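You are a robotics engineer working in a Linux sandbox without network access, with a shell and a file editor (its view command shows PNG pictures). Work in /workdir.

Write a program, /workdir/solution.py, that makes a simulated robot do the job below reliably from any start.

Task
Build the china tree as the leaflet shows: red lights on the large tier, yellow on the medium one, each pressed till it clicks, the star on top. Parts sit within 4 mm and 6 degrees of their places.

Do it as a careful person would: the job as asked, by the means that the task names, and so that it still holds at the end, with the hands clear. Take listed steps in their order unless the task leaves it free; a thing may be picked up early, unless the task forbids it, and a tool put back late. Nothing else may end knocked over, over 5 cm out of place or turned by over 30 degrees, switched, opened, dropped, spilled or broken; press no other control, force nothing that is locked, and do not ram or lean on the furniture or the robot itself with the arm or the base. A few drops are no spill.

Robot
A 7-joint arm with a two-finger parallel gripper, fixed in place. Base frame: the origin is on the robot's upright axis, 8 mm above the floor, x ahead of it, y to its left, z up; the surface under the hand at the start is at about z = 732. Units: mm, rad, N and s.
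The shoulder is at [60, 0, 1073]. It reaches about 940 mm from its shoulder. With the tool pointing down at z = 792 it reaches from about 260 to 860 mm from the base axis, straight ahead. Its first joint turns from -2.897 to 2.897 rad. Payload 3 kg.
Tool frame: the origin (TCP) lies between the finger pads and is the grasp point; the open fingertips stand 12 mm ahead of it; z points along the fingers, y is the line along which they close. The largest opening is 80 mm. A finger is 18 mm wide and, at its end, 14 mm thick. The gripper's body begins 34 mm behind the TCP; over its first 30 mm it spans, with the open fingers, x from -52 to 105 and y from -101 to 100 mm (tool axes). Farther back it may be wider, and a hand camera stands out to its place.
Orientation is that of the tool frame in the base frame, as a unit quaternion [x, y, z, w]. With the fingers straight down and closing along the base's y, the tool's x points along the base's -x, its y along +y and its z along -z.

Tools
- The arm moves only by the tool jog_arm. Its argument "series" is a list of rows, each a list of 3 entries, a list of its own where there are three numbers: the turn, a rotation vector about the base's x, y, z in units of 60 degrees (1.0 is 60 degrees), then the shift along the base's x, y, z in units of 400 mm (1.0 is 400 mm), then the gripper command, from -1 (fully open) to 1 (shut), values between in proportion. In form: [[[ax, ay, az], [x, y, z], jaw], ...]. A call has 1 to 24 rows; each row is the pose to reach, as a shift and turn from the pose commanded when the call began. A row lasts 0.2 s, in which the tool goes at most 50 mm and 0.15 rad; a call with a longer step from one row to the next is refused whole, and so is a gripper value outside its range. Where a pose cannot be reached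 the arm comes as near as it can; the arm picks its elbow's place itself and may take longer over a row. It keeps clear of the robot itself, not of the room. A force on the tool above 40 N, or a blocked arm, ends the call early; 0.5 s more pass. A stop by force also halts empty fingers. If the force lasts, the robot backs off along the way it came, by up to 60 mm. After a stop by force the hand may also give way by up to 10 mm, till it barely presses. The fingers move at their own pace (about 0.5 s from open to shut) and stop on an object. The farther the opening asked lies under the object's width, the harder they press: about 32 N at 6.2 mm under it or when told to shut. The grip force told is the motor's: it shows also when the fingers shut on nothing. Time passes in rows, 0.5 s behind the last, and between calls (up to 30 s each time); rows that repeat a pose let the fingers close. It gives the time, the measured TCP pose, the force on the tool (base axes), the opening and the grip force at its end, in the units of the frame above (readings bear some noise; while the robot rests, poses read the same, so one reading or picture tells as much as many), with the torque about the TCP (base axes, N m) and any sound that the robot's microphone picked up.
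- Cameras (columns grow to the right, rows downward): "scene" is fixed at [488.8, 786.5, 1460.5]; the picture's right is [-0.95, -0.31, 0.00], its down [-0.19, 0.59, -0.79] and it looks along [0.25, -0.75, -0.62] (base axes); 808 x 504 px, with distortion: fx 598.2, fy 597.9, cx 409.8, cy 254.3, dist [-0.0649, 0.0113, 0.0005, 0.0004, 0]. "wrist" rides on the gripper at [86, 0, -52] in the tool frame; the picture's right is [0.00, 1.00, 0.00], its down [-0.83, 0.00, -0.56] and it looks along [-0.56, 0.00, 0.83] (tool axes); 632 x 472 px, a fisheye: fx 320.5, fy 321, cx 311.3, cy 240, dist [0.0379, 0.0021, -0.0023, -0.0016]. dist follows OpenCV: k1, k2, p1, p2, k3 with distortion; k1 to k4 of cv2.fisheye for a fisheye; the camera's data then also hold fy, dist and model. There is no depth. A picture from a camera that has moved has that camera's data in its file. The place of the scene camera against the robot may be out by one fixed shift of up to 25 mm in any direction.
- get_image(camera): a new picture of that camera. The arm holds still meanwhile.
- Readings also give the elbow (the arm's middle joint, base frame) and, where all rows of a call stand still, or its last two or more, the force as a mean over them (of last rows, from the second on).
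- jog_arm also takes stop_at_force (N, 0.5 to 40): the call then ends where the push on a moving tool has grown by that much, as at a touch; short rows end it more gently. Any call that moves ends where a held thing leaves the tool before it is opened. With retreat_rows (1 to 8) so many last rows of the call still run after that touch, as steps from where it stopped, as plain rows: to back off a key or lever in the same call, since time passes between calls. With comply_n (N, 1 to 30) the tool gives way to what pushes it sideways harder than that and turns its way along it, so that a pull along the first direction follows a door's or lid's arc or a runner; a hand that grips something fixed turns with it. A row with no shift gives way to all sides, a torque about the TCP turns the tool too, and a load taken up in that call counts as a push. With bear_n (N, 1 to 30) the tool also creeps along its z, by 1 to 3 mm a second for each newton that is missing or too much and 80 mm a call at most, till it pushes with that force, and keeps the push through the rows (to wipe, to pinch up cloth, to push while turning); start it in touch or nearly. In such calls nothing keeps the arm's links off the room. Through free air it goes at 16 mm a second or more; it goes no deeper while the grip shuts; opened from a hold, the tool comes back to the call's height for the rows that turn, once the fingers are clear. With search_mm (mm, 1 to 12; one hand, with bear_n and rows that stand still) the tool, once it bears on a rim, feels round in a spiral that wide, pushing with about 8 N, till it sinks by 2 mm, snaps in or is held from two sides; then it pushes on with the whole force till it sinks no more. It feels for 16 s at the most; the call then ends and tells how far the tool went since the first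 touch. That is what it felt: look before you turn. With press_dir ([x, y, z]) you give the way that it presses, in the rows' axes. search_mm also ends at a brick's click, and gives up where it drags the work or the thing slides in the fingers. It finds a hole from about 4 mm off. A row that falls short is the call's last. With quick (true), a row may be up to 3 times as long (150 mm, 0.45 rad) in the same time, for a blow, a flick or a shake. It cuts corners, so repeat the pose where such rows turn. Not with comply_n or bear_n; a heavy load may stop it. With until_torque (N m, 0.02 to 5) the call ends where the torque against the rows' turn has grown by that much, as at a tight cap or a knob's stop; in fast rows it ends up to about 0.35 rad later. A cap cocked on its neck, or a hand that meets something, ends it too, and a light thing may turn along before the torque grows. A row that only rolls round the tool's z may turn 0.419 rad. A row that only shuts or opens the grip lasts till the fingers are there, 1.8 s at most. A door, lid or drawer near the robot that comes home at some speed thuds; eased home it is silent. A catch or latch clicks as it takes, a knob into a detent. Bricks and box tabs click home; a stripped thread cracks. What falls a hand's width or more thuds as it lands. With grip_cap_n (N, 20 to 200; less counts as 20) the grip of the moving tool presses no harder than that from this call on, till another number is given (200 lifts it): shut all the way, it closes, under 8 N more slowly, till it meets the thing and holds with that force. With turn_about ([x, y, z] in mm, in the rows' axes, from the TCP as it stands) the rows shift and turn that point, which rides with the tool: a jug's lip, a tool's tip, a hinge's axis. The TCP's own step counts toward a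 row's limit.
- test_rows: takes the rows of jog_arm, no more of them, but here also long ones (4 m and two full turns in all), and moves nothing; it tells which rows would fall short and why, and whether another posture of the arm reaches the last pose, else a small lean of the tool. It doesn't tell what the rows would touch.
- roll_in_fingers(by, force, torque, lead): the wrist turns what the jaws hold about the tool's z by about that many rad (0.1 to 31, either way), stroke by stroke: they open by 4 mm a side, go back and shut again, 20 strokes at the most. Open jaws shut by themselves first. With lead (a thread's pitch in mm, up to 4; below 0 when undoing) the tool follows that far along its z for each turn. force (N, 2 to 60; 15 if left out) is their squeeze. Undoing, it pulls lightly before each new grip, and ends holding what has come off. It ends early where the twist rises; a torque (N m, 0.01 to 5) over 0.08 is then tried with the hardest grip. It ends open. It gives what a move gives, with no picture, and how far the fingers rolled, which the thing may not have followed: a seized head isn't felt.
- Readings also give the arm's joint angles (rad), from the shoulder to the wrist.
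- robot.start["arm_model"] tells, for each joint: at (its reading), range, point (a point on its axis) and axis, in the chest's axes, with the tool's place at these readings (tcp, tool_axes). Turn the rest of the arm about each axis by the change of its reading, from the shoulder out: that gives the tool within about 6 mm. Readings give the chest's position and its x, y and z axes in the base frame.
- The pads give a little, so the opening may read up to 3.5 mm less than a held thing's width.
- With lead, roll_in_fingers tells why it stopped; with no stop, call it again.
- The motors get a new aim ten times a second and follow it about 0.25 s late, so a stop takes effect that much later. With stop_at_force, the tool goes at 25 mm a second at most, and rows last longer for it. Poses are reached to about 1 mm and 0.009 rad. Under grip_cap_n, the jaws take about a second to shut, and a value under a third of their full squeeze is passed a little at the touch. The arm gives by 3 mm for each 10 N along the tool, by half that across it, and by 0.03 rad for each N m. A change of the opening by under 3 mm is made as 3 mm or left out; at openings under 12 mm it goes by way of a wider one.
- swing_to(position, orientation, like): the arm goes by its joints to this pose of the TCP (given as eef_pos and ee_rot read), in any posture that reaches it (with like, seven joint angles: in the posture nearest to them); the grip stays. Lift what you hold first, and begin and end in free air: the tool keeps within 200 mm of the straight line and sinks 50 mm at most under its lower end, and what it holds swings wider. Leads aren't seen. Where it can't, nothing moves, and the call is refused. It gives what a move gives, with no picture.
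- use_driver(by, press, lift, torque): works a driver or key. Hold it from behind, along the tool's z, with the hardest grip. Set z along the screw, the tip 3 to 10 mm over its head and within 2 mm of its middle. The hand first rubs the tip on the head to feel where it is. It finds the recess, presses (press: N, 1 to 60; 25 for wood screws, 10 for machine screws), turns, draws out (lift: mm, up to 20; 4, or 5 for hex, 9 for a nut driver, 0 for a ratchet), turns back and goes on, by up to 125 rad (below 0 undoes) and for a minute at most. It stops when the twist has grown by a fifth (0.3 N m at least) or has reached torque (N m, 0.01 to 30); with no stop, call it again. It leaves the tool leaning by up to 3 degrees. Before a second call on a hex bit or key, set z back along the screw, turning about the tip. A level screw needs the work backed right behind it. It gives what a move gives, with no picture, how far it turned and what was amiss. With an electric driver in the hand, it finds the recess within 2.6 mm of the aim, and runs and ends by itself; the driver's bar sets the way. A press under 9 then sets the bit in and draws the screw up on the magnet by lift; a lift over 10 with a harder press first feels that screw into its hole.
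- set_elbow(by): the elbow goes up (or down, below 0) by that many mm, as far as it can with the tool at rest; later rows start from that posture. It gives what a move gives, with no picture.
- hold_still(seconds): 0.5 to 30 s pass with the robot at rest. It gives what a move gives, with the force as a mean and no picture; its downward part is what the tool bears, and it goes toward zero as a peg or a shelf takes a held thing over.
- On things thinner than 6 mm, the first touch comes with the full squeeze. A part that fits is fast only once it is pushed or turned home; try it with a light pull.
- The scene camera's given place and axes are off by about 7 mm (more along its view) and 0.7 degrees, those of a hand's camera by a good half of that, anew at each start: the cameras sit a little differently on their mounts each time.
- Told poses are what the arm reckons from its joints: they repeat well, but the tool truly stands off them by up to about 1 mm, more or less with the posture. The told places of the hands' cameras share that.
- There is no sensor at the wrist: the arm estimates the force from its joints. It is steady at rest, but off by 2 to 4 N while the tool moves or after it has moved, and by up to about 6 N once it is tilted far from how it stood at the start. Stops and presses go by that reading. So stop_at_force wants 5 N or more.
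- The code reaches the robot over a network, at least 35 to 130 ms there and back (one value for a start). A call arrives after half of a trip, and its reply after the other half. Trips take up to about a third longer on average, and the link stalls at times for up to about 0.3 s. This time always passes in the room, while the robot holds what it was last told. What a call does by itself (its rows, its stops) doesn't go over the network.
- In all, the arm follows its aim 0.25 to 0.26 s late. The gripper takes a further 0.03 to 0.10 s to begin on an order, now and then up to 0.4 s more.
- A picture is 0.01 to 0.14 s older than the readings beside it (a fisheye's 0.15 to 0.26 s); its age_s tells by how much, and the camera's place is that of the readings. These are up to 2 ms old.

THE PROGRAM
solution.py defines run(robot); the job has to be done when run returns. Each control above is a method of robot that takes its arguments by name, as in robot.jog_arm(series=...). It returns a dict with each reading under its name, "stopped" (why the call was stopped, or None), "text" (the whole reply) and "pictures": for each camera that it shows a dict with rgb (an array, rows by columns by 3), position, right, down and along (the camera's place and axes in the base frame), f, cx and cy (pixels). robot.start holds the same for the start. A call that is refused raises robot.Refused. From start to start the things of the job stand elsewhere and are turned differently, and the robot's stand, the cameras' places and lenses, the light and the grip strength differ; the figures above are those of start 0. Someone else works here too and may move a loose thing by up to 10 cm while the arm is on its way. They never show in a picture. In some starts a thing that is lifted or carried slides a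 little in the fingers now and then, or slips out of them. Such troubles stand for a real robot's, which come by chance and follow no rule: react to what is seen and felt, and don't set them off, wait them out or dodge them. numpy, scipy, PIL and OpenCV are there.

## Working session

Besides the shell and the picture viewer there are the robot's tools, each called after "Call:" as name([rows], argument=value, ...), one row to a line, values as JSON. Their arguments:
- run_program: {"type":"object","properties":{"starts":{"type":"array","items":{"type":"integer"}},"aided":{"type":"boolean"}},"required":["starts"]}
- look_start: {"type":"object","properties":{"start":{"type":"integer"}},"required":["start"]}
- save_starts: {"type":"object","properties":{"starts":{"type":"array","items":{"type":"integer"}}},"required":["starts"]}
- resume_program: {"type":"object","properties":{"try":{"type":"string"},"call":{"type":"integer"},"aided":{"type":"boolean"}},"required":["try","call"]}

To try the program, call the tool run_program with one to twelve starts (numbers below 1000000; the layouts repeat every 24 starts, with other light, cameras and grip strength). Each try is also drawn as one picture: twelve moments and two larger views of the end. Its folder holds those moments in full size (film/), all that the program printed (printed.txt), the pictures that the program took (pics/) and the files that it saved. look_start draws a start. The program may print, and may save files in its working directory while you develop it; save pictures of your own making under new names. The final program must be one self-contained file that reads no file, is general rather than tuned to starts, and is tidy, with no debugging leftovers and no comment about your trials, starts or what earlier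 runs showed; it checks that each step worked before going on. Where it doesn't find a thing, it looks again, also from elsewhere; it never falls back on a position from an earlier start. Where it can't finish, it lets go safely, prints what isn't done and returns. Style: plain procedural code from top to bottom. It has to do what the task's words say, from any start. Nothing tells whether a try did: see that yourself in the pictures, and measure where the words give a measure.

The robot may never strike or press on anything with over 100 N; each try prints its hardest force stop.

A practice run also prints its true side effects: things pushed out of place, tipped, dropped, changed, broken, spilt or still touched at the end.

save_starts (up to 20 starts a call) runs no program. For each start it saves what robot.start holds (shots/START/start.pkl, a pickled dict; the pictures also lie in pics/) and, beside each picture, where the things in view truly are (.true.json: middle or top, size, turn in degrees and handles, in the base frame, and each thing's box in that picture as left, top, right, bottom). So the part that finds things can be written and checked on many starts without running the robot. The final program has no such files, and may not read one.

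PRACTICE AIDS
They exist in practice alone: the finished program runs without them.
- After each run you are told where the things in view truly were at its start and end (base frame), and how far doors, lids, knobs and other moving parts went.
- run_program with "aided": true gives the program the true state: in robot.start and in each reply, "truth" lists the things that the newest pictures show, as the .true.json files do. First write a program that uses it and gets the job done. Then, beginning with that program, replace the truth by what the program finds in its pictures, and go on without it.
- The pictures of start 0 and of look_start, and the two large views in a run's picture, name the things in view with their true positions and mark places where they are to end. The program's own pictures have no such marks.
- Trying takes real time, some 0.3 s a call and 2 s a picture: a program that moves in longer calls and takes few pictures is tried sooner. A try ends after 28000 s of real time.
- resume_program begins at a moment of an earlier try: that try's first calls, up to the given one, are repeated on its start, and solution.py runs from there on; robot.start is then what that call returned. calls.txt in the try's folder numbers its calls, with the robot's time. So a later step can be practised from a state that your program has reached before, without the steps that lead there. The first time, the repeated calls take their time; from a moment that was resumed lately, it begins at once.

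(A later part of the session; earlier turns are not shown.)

Call:
run_program(starts=[3012,3013,3014,3015,3016,3017,3018,3019,3020,3021,3022,3023])

```text
start 3012: the program ran to its end; ended at 1077 s after 662 calls; force stops 2, the hardest at 40 N; side effects: none; picture: runs/069_start3012/film.png
truly, at the start (base frame, mm): china tree plinth middle [693.0, 271.0, 787.0], turned -92.0 degrees; large tree tier middle [719.0, 592.0, 782.0], turned 122.0 degrees; medium tree tier middle [755.0, 88.0, 780.0], turned -98.0 degrees; small tree tier middle [829.0, -88.0, 785.0], turned 96.0 degrees; tree star middle [584.0, -22.0, 784.0], turned -92.0 degrees; red tree light middle [540.0, 12.0, 749.0], turned 172.0 degrees; red tree light middle [350.0, 123.0, 749.0], turned 177.0 degrees; red tree light middle [652.0, -106.0, 749.0], turned 88.0 degrees; red tree light middle [647.0, 72.0, 749.0], turned 79.0 degrees; yellow tree light middle [751.0, 385.0, 749.0], turned 24.0 degrees; yellow tree light middle [691.0, 402.0, 749.0], turned 98.0 degrees; yellow tree light middle [503.0, 168.0, 749.0], turned -12.0 degrees; yellow tree light middle [585.0, 331.0, 749.0], turned -119.0 degrees; drilled teak block middle [587.0, 60.0, 753.0], turned -92.0 degrees
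truly, at the end (base frame, mm): china tree plinth middle [693.0, 271.0, 787.0], turned -92.0 degrees; large tree tier middle [692.0, 271.0, 816.0], turned 24.0 degrees; medium tree tier middle [691.0, 270.0, 872.0], turned -66.0 degrees; small tree tier middle [692.0, 270.0, 931.0], turned 114.0 degrees; tree star middle [692.0, 269.0, 994.0], turned -66.0 degrees; red tree light middle [775.0, 239.0, 810.0], turned -37.0 degrees; red tree light middle [660.0, 188.0, 810.0], turned -127.0 degrees; red tree light middle [724.0, 354.0, 810.0], turned 98.0 degrees; red tree light middle [609.0, 303.0, 810.0], turned 175.0 degrees; yellow tree light middle [666.0, 327.0, 868.0], turned 74.0 degrees; yellow tree light middle [716.0, 214.0, 868.0], turned -98.0 degrees; yellow tree light middle [748.0, 296.0, 868.0], turned 25.0 degrees; yellow tree light middle [634.0, 245.0, 868.0], turned -127.0 degrees
The tree is built.

start 3013: the program ran to its end; ended at 1032 s after 631 calls; force stops 1, the hardest at 40 N; side effects: none; picture: runs/069_start3013/film.png
truly, at the start (base frame, mm): china tree plinth middle [352.0, 634.0, 777.0], turned -44.0 degrees; large tree tier middle [43.0, 704.0, 772.0], turned -128.0 degrees; medium tree tier middle [598.0, 575.0, 770.0], turned -149.0 degrees; small tree tier middle [727.0, 439.0, 775.0], turned -13.0 degrees; tree star middle [503.0, 346.0, 773.0], turned -41.0 degrees; red tree light middle [656.0, 318.0, 739.0], turned -161.0 degrees; red tree light middle [316.0, 495.0, 739.0], turned -173.0 degrees; red tree light middle [202.0, 563.0, 739.0], turned -90.0 degrees; red tree light middle [401.0, 747.0, 739.0], turned 47.0 degrees; yellow tree light middle [263.0, 775.0, 739.0], turned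 -70.0 degrees; yellow tree light middle [494.0, 664.0, 739.0], turned 130.0 degrees; yellow tree light middle [238.0, 492.0, 739.0], turned -143.0 degrees; yellow tree light middle [293.0, 543.0, 739.0], turned -47.0 degrees; drilled teak block middle [441.0, 400.0, 743.0], turned -41.0 degrees
truly, at the end (base frame, mm): china tree plinth middle [352.0, 634.0, 777.0], turned -44.0 degrees; large tree tier middle [351.0, 633.0, 806.0], turned -114.0 degrees; medium tree tier middle [351.0, 633.0, 862.0], turned -114.0 degrees; small tree tier middle [352.0, 633.0, 921.0], turned 21.0 degrees; tree star middle [353.0, 633.0, 984.0], turned -25.0 degrees; red tree light middle [320.0, 717.0, 800.0], turned 103.0 degrees; red tree light middle [434.0, 665.0, 800.0], turned 59.0 degrees; red tree light middle [382.0, 550.0, 800.0], turned 5.0 degrees; red tree light middle [268.0, 602.0, 800.0], turned 163.0 degrees; yellow tree light middle [295.0, 659.0, 858.0], turned 162.0 degrees; yellow tree light middle [325.0, 577.0, 858.0], turned -130.0 degrees; yellow tree light middle [377.0, 690.0, 858.0], turned 65.0 degrees; yellow tree light middle [408.0, 608.0, 858.0], turned -60.0 degrees
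The tree is built.

start 3014: the program ran to its end; ended at 1109 s after 706 calls; force stops 3, the hardest at 40 N; side effects: none; picture: runs/069_start3014/film.png
truly, at the start (base frame, mm): china tree plinth middle [486.0, 194.0, 787.0], turned 101.0 degrees; large tree tier middle [583.0, 489.0, 783.0], turned -52.0 degrees; medium tree tier middle [747.0, -46.0, 781.0], turned -87.0 degrees; small tree tier middle [627.0, -316.0, 786.0], turned -8.0 degrees; tree star middle [557.0, -164.0, 784.0], turned -87.0 degrees; red tree light middle [502.0, 55.0, 750.0], turned -12.0 degrees; red tree light middle [708.0, 158.0, 750.0], turned 57.0 degrees; red tree light middle [707.0, -194.0, 750.0], turned -104.0 degrees; red tree light middle [706.0, 97.0, 750.0], turned -34.0 degrees; yellow tree light middle [800.0, 110.0, 750.0], turned -84.0 degrees; yellow tree light middle [617.0, -70.0, 750.0], turned 48.0 degrees; yellow tree light middle [630.0, 73.0, 750.0], turned 140.0 degrees; yellow tree light middle [625.0, 21.0, 750.0], turned -122.0 degrees; drilled teak block middle [552.0, -82.0, 754.0], turned -87.0 degrees
truly, at the end (base frame, mm): large tree tier middle [486.0, 194.0, 817.0], turned -156.0 degrees; medium tree tier middle [486.0, 193.0, 873.0], turned -65.0 degrees; small tree tier middle [486.0, 193.0, 932.0], turned 24.0 degrees; tree star middle [486.0, 193.0, 994.0], turned -66.0 degrees; red tree light middle [455.0, 111.0, 811.0], turned -66.0 degrees; red tree light middle [517.0, 277.0, 811.0], turned 30.0 degrees; red tree light middle [403.0, 225.0, 811.0], turned 150.0 degrees; red tree light middle [569.0, 163.0, 811.0], turned -86.0 degrees; yellow tree light middle [460.0, 250.0, 869.0], turned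 76.0 degrees; yellow tree light middle [543.0, 219.0, 869.0], turned -22.0 degrees; yellow tree light middle [430.0, 168.0, 869.0], turned -81.0 degrees; yellow tree light middle [512.0, 137.0, 869.0], turned -61.0 degrees
the large tier with the red lights: the large part is not where it was
the medium tier with the yellow lights: the hand was held up (stopped in row 5: the force on the tool passed its limit at 40 N (the readings are from after the stop); the commanded pose is now the measured one)
The tree is built.

start 3015: the program ran to its end; ended at 1028 s after 624 calls; force stops 0; side effects: none; picture: runs/069_start3015/film.png
truly, at the start (base frame, mm): china tree plinth middle [607.0, 373.0, 774.0], turned -84.0 degrees; large tree tier middle [576.0, 634.0, 769.0], turned -135.0 degrees; medium tree tier middle [871.0, 262.0, 767.0], turned 159.0 degrees; small tree tier middle [837.0, 69.0, 772.0], turned -53.0 degrees; tree star middle [563.0, 73.0, 771.0], turned -86.0 degrees; red tree light middle [436.0, 73.0, 736.0], turned 3.0 degrees; red tree light middle [579.0, 127.0, 759.0], turned -101.0 degrees; red tree light middle [466.0, 403.0, 736.0], turned 76.0 degrees; red tree light middle [714.0, 128.0, 736.0], turned -170.0 degrees; yellow tree light middle [729.0, 413.0, 736.0], turned 167.0 degrees; yellow tree light middle [496.0, 301.0, 736.0], turned -165.0 degrees; yellow tree light middle [425.0, 371.0, 736.0], turned -82.0 degrees; yellow tree light middle [567.0, -2.0, 736.0], turned 67.0 degrees; drilled teak block middle [557.0, 155.0, 740.0], turned -86.0 degrees
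truly, at the end (base frame, mm): china tree plinth middle [607.0, 373.0, 774.0], turned -84.0 degrees; large tree tier middle [606.0, 373.0, 803.0], turned -146.0 degrees; medium tree tier middle [606.0, 373.0, 859.0], turned 34.0 degrees; small tree tier middle [607.0, 373.0, 918.0], turned -11.0 degrees; tree star middle [607.0, 373.0, 981.0], turned -56.0 degrees; red tree light middle [694.0, 357.0, 797.0], turned -55.0 degrees; red tree light middle [519.0, 390.0, 797.0], turned 16.0 degrees; red tree light middle [590.0, 286.0, 797.0], turned -78.0 degrees; red tree light middle [623.0, 461.0, 797.0], turned 78.0 degrees; yellow tree light middle [555.0, 338.0, 855.0], turned -115.0 degrees; yellow tree light middle [571.0, 425.0, 855.0], turned 100.0 degrees; yellow tree light middle [657.0, 408.0, 855.0], turned 16.0 degrees; yellow tree light middle [641.0, 322.0, 855.0], turned -61.0 degrees; drilled teak block middle [557.0, 155.0, 740.0], turned -86.0 degrees
The tree is built.

start 3016: the program ran to its end; ended at 934 s after 599 calls; force stops 0; side effects: none; picture: runs/069_start3016/film.png
truly, at the start (base frame, mm): china tree plinth middle [586.0, 120.0, 788.0], turned 87.0 degrees; large tree tier middle [622.0, 341.0, 783.0], turned 176.0 degrees; medium tree tier middle [713.0, -109.0, 781.0], turned 86.0 degrees; small tree tier middle [701.0, -271.0, 786.0], turned -104.0 degrees; tree star middle [566.0, -223.0, 785.0], turned -96.0 degrees; red tree light middle [371.0, -100.0, 750.0], turned 52.0 degrees; red tree light middle [719.0, 155.0, 750.0], turned -87.0 degrees; red tree light middle [616.0, -12.0, 750.0], turned 56.0 degrees; red tree light middle [861.0, -52.0, 750.0], turned -81.0 degrees; yellow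 tree light middle [486.0, -200.0, 750.0], turned -139.0 degrees; yellow tree light middle [660.0, -358.0, 750.0], turned 36.0 degrees; yellow tree light middle [530.0, 14.0, 750.0], turned -120.0 degrees; yellow tree light middle [941.0, -50.0, 750.0], turned -125.0 degrees; drilled teak block middle [574.0, -141.0, 754.0], turned -96.0 degrees
truly, at the end (base frame, mm): china tree plinth middle [586.0, 120.0, 788.0], turned 87.0 degrees; large tree tier middle [586.0, 121.0, 817.0], turned -167.0 degrees; medium tree tier middle [586.0, 120.0, 873.0], turned 103.0 degrees; small tree tier middle [587.0, 120.0, 932.0], turned -77.0 degrees; tree star middle [587.0, 120.0, 995.0], turned -78.0 degrees; red tree light middle [511.0, 168.0, 811.0], turned 109.0 degrees; red tree light middle [661.0, 73.0, 811.0], turned -63.0 degrees; red tree light middle [538.0, 45.0, 811.0], turned 73.0 degrees; red tree light middle [633.0, 196.0, 811.0], turned 44.0 degrees; yellow tree light middle [599.0, 60.0, 869.0], turned -47.0 degrees; yellow tree light middle [647.0, 134.0, 869.0], turned -33.0 degrees; yellow tree light middle [572.0, 181.0, 869.0], turned 54.0 degrees; yellow tree light middle [525.0, 107.0, 869.0], turned -137.0 degrees
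The tree is built.

start 3017: the program ran to its end; ended at 893 s after 583 calls; force stops 0; side effects: none; picture: runs/069_start3017/film.png
truly, at the start (base frame, mm): china tree plinth middle [608.0, 326.0, 785.0], turned -96.0 degrees; large tree tier middle [573.0, 577.0, 780.0], turned -160.0 degrees; medium tree tier middle [783.0, 59.0, 778.0], turned 43.0 degrees; small tree tier middle [610.0, -168.0, 783.0], turned 1.0 degrees; tree star middle [601.0, -7.0, 781.0], turned -87.0 degrees; red tree light middle [813.0, -92.0, 747.0], turned 106.0 degrees; red tree light middle [491.0, 313.0, 747.0], turned 110.0 degrees; red tree light middle [406.0, 151.0, 747.0], turned -49.0 degrees; red tree light middle [518.0, 18.0, 747.0], turned 110.0 degrees; yellow tree light middle [410.0, 19.0, 747.0], turned 141.0 degrees; yellow tree light middle [775.0, 323.0, 747.0], turned 135.0 degrees; yellow tree light middle [389.0, 311.0, 747.0], turned 106.0 degrees; yellow tree light middle [469.0, 17.0, 747.0], turned -6.0 degrees; drilled teak block middle [597.0, 75.0, 751.0], turned -87.0 degrees
truly, at the end (base frame, mm): china tree plinth middle [608.0, 326.0, 785.0], turned -96.0 degrees; large tree tier middle [607.0, 326.0, 814.0], turned -150.0 degrees; medium tree tier middle [607.0, 325.0, 870.0], turned 30.0 degrees; small tree tier middle [607.0, 323.0, 929.0], turned 30.0 degrees; tree star middle [608.0, 323.0, 992.0], turned -59.0 degrees; red tree light middle [693.0, 303.0, 808.0], turned -24.0 degrees; red tree light middle [585.0, 240.0, 808.0], turned -75.0 degrees; red tree light middle [521.0, 348.0, 808.0], turned 135.0 degrees; red tree light middle [630.0, 412.0, 808.0], turned 91.0 degrees; yellow tree light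 middle [576.0, 378.0, 866.0], turned 95.0 degrees; yellow tree light middle [553.0, 293.0, 866.0], turned -166.0 degrees; yellow tree light middle [638.0, 271.0, 866.0], turned -104.0 degrees; yellow tree light middle [661.0, 356.0, 866.0], turned -15.0 degrees
The tree is built.

start 3018: the program ran to its end; ended at 991 s after 614 calls; force stops 1, the hardest at 40 N; side effects: none; picture: runs/069_start3018/film.png
truly, at the start (base frame, mm): china tree plinth middle [437.0, 232.0, 786.0], turned 16.0 degrees; large tree tier middle [513.0, 529.0, 781.0], turned 77.0 degrees; medium tree tier middle [741.0, 61.0, 779.0], turned 148.0 degrees; small tree tier middle [673.0, -180.0, 784.0], turned -96.0 degrees; tree star middle [542.0, -110.0, 783.0], turned -86.0 degrees; red tree light middle [493.0, -124.0, 748.0], turned 76.0 degrees; red tree light middle [595.0, 174.0, 748.0], turned 122.0 degrees; red tree light middle [472.0, 20.0, 748.0], turned -109.0 degrees; red tree light middle [335.0, 81.0, 748.0], turned 45.0 degrees; yellow tree light middle [620.0, 324.0, 748.0], turned 145.0 degrees; yellow tree light middle [413.0, -12.0, 748.0], turned 158.0 degrees; yellow tree light middle [400.0, 100.0, 748.0], turned 82.0 degrees; yellow tree light middle [591.0, 4.0, 748.0], turned -113.0 degrees
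truly, at the end (base frame, mm): china tree plinth middle [437.0, 232.0, 786.0], turned 16.0 degrees; large tree tier middle [438.0, 232.0, 815.0], turned 122.0 degrees; medium tree tier middle [438.0, 232.0, 871.0], turned -148.0 degrees; small tree tier middle [439.0, 232.0, 930.0], turned -58.0 degrees; tree star middle [439.0, 232.0, 993.0], turned -58.0 degrees; red tree light middle [524.0, 211.0, 809.0], turned 33.0 degrees; red tree light middle [351.0, 253.0, 809.0], turned 127.0 degrees; red tree light middle [458.0, 319.0, 809.0], turned 61.0 degrees; red tree light middle [417.0, 145.0, 809.0], turned -29.0 degrees; yellow tree light middle [406.0, 285.0, 867.0], turned 123.0 degrees; yellow tree light middle [471.0, 179.0, 867.0], turned -103.0 degrees; yellow tree light middle [385.0, 200.0, 867.0], turned 171.0 degrees; yellow tree light middle [491.0, 265.0, 867.0], turned -12.0 degrees
The tree is built.

start 3019: the program ran to its end; ended at 1142 s after 711 calls; force stops 0; side effects: none; picture: runs/069_start3019/film.png
truly, at the start (base frame, mm): china tree plinth middle [724.0, 182.0, 777.0], turned -99.0 degrees; large tree tier middle [642.0, 442.0, 772.0], turned 28.0 degrees; medium tree tier middle [818.0, -18.0, 770.0], turned 68.0 degrees; small tree tier middle [817.0, -255.0, 775.0], turned -128.0 degrees; tree star middle [570.0, -183.0, 774.0], turned -86.0 degrees; red tree light middle [468.0, 287.0, 739.0], turned -102.0 degrees; red tree light middle [657.0, 19.0, 739.0], turned 28.0 degrees; red tree light middle [422.0, 121.0, 739.0], turned 78.0 degrees; red tree light middle [613.0, -245.0, 739.0], turned 136.0 degrees; yellow tree light middle [615.0, 74.0, 739.0], turned 93.0 degrees; yellow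 tree light middle [500.0, 84.0, 739.0], turned -17.0 degrees; yellow tree light middle [603.0, 166.0, 739.0], turned 45.0 degrees; yellow tree light middle [481.0, -143.0, 739.0], turned -39.0 degrees; drilled teak block middle [565.0, -101.0, 743.0], turned -86.0 degrees
truly, at the end (base frame, mm): china tree plinth middle [724.0, 182.0, 777.0], turned -99.0 degrees; large tree tier middle [724.0, 182.0, 806.0], turned -74.0 degrees; medium tree tier middle [723.0, 182.0, 862.0], turned 106.0 degrees; small tree tier middle [724.0, 183.0, 921.0], turned -120.0 degrees; tree star middle [724.0, 183.0, 984.0], turned 15.0 degrees; red tree light middle [801.0, 138.0, 800.0], turned -53.0 degrees; red tree light middle [646.0, 225.0, 800.0], turned 179.0 degrees; red tree light middle [767.0, 259.0, 800.0], turned 28.0 degrees; red tree light middle [680.0, 104.0, 800.0], turned -101.0 degrees; yellow tree light middle [707.0, 242.0, 858.0], turned 22.0 degrees; yellow tree light middle [740.0, 123.0, 858.0], turned -28.0 degrees; yellow tree light middle [664.0, 166.0, 858.0], turned -120.0 degrees; yellow tree light middle [784.0, 199.0, 858.0], turned 61.0 degrees; china tree leaflet middle [930.0, 419.0, 866.0], turned -85.0 degrees
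the large tier with the red lights: the red part slipped out of the fingers
the large tier with the red lights: the large part slipped out of the fingers
the star: the star part slipped out of the fingers
The tree is built.

start 3020: the program ran to its end; ended at 1051 s after 671 calls; force stops 0; side effects: none; picture: runs/069_start3020/film.png
truly, at the start (base frame, mm): china tree plinth middle [598.0, 168.0, 784.0], turned 94.0 degrees; large tree tier middle [654.0, 418.0, 779.0], turned -22.0 degrees; medium tree tier middle [748.0, -39.0, 777.0], turned -86.0 degrees; small tree tier middle [734.0, -307.0, 782.0], turned 108.0 degrees; tree star middle [609.0, -166.0, 781.0], turned -89.0 degrees; red tree light middle [810.0, 147.0, 747.0], turned -116.0 degrees; red tree light middle [508.0, 56.0, 747.0], turned -85.0 degrees; red tree light middle [491.0, 200.0, 747.0], turned 111.0 degrees; red tree light middle [520.0, -57.0, 747.0], turned -122.0 degrees; yellow tree light middle [511.0, -140.0, 747.0], turned 48.0 degrees; yellow tree light middle [738.0, 202.0, 747.0], turned 133.0 degrees; yellow tree light middle [692.0, -159.0, 747.0], turned 55.0 degrees; yellow tree light middle [760.0, 126.0, 747.0], turned -159.0 degrees
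truly, at the end (base frame, mm): china tree plinth middle [636.0, 243.0, 784.0], turned 97.0 degrees; large tree tier middle [635.0, 243.0, 813.0], turned 23.0 degrees; medium tree tier middle [635.0, 243.0, 869.0], turned -67.0 degrees; small tree tier middle [636.0, 242.0, 928.0], turned 158.0 degrees; tree star middle [636.0, 242.0, 991.0], turned -67.0 degrees; red tree light middle [553.0, 277.0, 807.0], turned 119.0 degrees; red tree light middle [669.0, 325.0, 807.0], turned -22.0 degrees; red tree light middle [718.0, 209.0, 807.0], turned -7.0 degrees; red tree light middle [602.0, 161.0, 807.0], turned -127.0 degrees; yellow tree light middle [659.0, 186.0, 865.0], turned -95.0 degrees; yellow tree light middle [577.0, 219.0, 866.0], turned -81.0 degrees; yellow tree light middle [692.0, 267.0, 866.0], turned 22.0 degrees; yellow tree light middle [611.0, 301.0, 866.0], turned 75.0 degrees
the large tier with the red lights: something is in the hand's way
The tree is built.

start 3021: the program ran to its end; ended at 935 s after 594 calls; force stops 1, the hardest at 40 N; side effects: none; picture: runs/069_start3021/film.png
truly, at the start (base frame, mm): china tree plinth middle [363.0, 597.0, 780.0], turned -38.0 degrees; large tree tier middle [181.0, 786.0, 776.0], turned 21.0 degrees; medium tree tier middle [566.0, 544.0, 774.0], turned -39.0 degrees; small tree tier middle [775.0, 510.0, 779.0], turned 157.0 degrees; tree star middle [557.0, 333.0, 777.0], turned -44.0 degrees; red tree light middle [713.0, 278.0, 743.0], turned 111.0 degrees; red tree light middle [313.0, 320.0, 743.0], turned -162.0 degrees; red tree light middle [403.0, 719.0, 743.0], turned -75.0 degrees; red tree light middle [318.0, 461.0, 743.0], turned -30.0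 degrees; yellow tree light middle [433.0, 220.0, 743.0], turned 116.0 degrees; yellow tree light middle [271.0, 414.0, 743.0], turned 16.0 degrees; yellow tree light middle [443.0, 308.0, 743.0], turned -160.0 degrees; yellow tree light middle [219.0, 520.0, 743.0], turned -168.0 degrees
truly, at the end (base frame, mm): china tree plinth middle [363.0, 597.0, 780.0], turned -38.0 degrees; large tree tier middle [363.0, 597.0, 810.0], turned -28.0 degrees; medium tree tier middle [363.0, 597.0, 866.0], turned -27.0 degrees; small tree tier middle [365.0, 597.0, 925.0], turned -162.0 degrees; tree star middle [365.0, 596.0, 987.0], turned -27.0 degrees; red tree light middle [336.0, 682.0, 804.0], turned 61.0 degrees; red tree light middle [278.0, 570.0, 804.0], turned -133.0 degrees; red tree light middle [448.0, 623.0, 804.0], turned -56.0 degrees; red tree light middle [390.0, 512.0, 804.0], turned -24.0 degrees; yellow tree light middle [308.0, 625.0, 862.0], turned 124.0 degrees; yellow tree light middle [419.0, 568.0, 863.0], turned -116.0 degrees; yellow tree light middle [335.0, 541.0, 862.0], turned -131.0 degrees; yellow tree light middle [392.0, 652.0, 862.0], turned 129.0 degrees
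The tree is built.

start 3022: the program ran to its end; ended at 1102 s after 694 calls; force stops 2, the hardest at 63 N; side effects: none; picture: runs/069_start3022/film.png
truly, at the start (base frame, mm): china tree plinth middle [691.0, 163.0, 777.0], turned 179.0 degrees; large tree tier middle [652.0, 489.0, 772.0], turned 141.0 degrees; medium tree tier middle [720.0, -33.0, 770.0], turned -84.0 degrees; small tree tier middle [784.0, -242.0, 775.0], turned -161.0 degrees; tree star middle [537.0, -149.0, 774.0], turned -90.0 degrees; red tree light middle [544.0, -235.0, 739.0], turned 172.0 degrees; red tree light middle [570.0, 111.0, 739.0], turned 57.0 degrees; red tree light middle [839.0, 185.0, 739.0], turned -94.0 degrees; red tree light middle [338.0, 56.0, 739.0], turned -121.0 degrees; yellow tree light middle [771.0, 287.0, 739.0], turned 22.0 degrees; yellow tree light middle [487.0, 138.0, 739.0], turned 128.0 degrees; yellow tree light middle [871.0, 109.0, 739.0], turned -81.0 degrees; yellow tree light middle [580.0, 240.0, 739.0], turned 76.0 degrees; drilled teak block middle [538.0, -67.0, 743.0], turned -90.0 degrees
truly, at the end (base frame, mm): china tree plinth middle [691.0, 163.0, 777.0], turned 179.0 degrees; large tree tier middle [690.0, 162.0, 806.0], turned -165.0 degrees; medium tree tier middle [690.0, 162.0, 862.0], turned -75.0 degrees; small tree tier middle [690.0, 162.0, 921.0], turned -120.0 degrees; tree star middle [690.0, 162.0, 984.0], turned -76.0 degrees; red tree light middle [614.0, 207.0, 800.0], turned 162.0 degrees; red tree light middle [645.0, 85.0, 800.0], turned 162.0 degrees; red tree light middle [767.0, 117.0, 800.0], turned -61.0 degrees; red tree light middle [736.0, 239.0, 800.0], turned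 104.0 degrees; yellow tree light middle [674.0, 222.0, 858.0], turned -91.0 degrees; yellow tree light middle [630.0, 146.0, 858.0], turned -137.0 degrees; yellow tree light middle [750.0, 178.0, 858.0], turned 62.0 degrees; yellow tree light middle [706.0, 102.0, 858.0], turned -96.0 degrees
the large tier with the red lights: the red part slipped out of the fingers
the medium tier with the yellow lights: the yellow part slipped out of the fingers
The tree is built.

start 3023: the program ran to its end; ended at 978 s after 625 calls; force stops 0; side effects: none; picture: runs/069_start3023/film.png
truly, at the start (base frame, mm): china tree plinth middle [534.0, 602.0, 789.0], turned 127.0 degrees; large tree tier middle [176.0, 688.0, 785.0], turned -22.0 degrees; medium tree tier middle [727.0, 484.0, 783.0], turned 114.0 degrees; small tree tier middle [706.0, 119.0, 788.0], turned 163.0 degrees; tree star middle [600.0, 240.0, 786.0], turned -50.0 degrees; red tree light middle [462.0, 127.0, 752.0], turned -44.0 degrees; red tree light middle [600.0, 413.0, 752.0], turned 120.0 degrees; red tree light middle [409.0, 267.0, 752.0], turned -106.0 degrees; red tree light middle [304.0, 415.0, 752.0], turned -36.0 degrees; yellow tree light middle [364.0, 398.0, 752.0], turned 31.0 degrees; yellow tree light middle [424.0, 521.0, 752.0], turned 57.0 degrees; yellow tree light middle [686.0, 316.0, 752.0], turned 161.0 degrees; yellow tree light middle [358.0, 491.0, 752.0], turned -73.0 degrees; drilled teak block middle [547.0, 303.0, 756.0], turned -50.0 degrees
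truly, at the end (base frame, mm): large tree tier middle [509.0, 569.0, 819.0], turned 142.0 degrees; medium tree tier middle [510.0, 569.0, 875.0], turned 141.0 degrees; small tree tier middle [510.0, 568.0, 934.0], turned -173.0 degrees; tree star middle [510.0, 569.0, 996.0], turned -38.0 degrees; red tree light middle [499.0, 658.0, 813.0], turned 126.0 degrees; red tree light middle [421.0, 559.0, 813.0], turned -164.0 degrees; red tree light middle [519.0, 481.0, 813.0], turned -113.0 degrees; red tree light middle [598.0, 579.0, 813.0], turned -23.0 degrees; yellow tree light middle [558.0, 530.0, 871.0], turned 15.0 degrees; yellow tree light middle [461.0, 608.0, 871.0], turned -33.0 degrees; yellow tree light middle [548.0, 618.0, 871.0], turned 104.0 degrees; yellow tree light middle [471.0, 520.0, 871.0], turned -55.0 degrees
The tree is built.
```

View /workdir/runs/068_start3008/film.png

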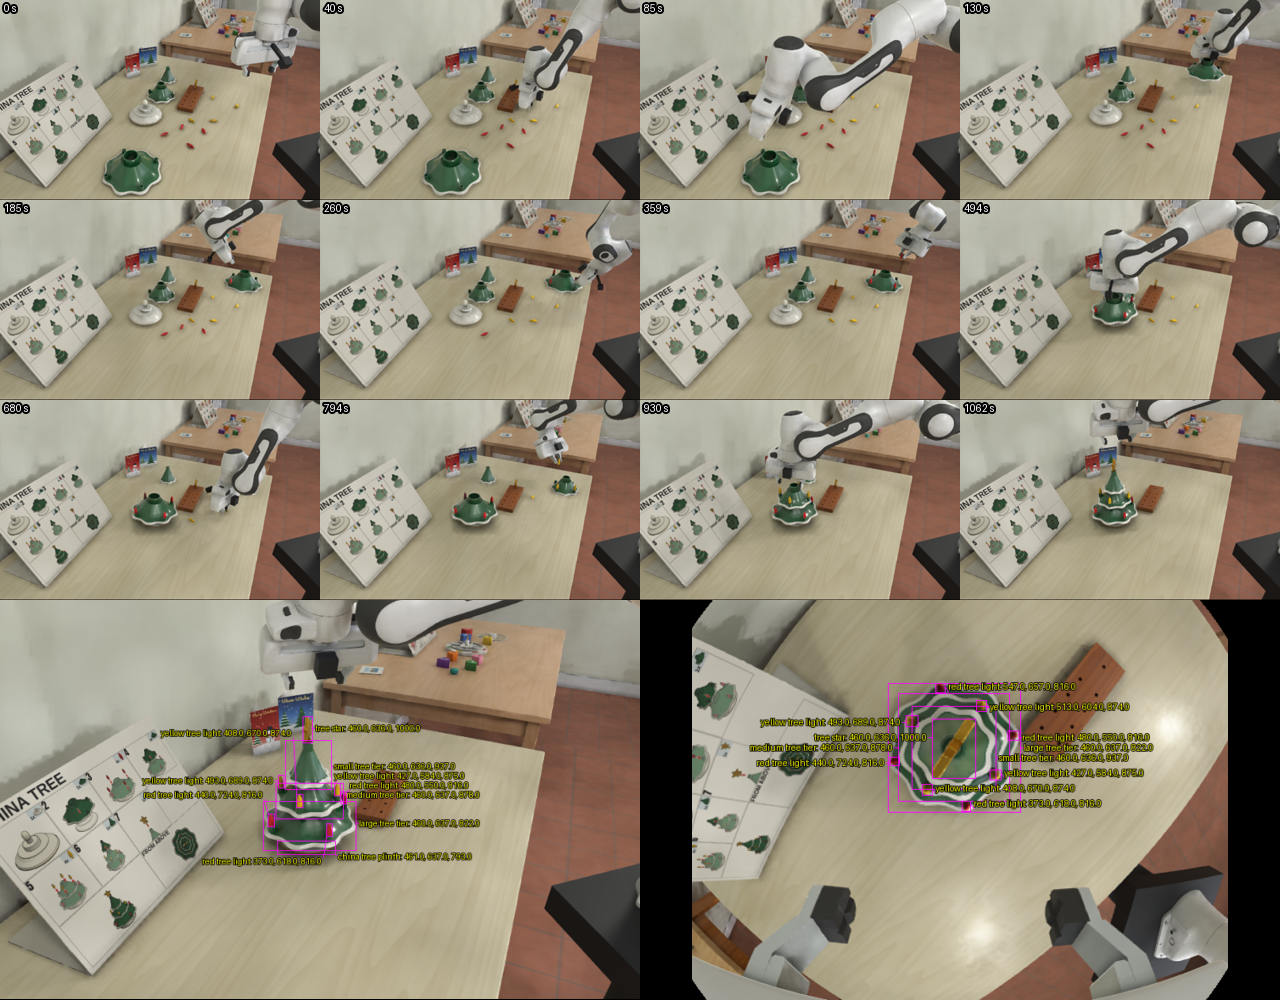

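```bash
cd /workdir && cmp solution.py /tmp/final_068.py && echo "same as tested" && python3 -m py_compile solution.py && wc -l solution.py && grep -nE "truth|open\(|pickle|imread|imwrite|np\.load|np\.save" solution.py | head; grep -nE "^(import|from) " solution.py
```

```text
same as tested
1857 solution.py
9:from contextlib import suppress
11:import cv2
12:import numpy as np
13:from scipy import ndimage
14:from scipy.optimize import least_squares
15:from scipy.spatial.transform import Rotation
```

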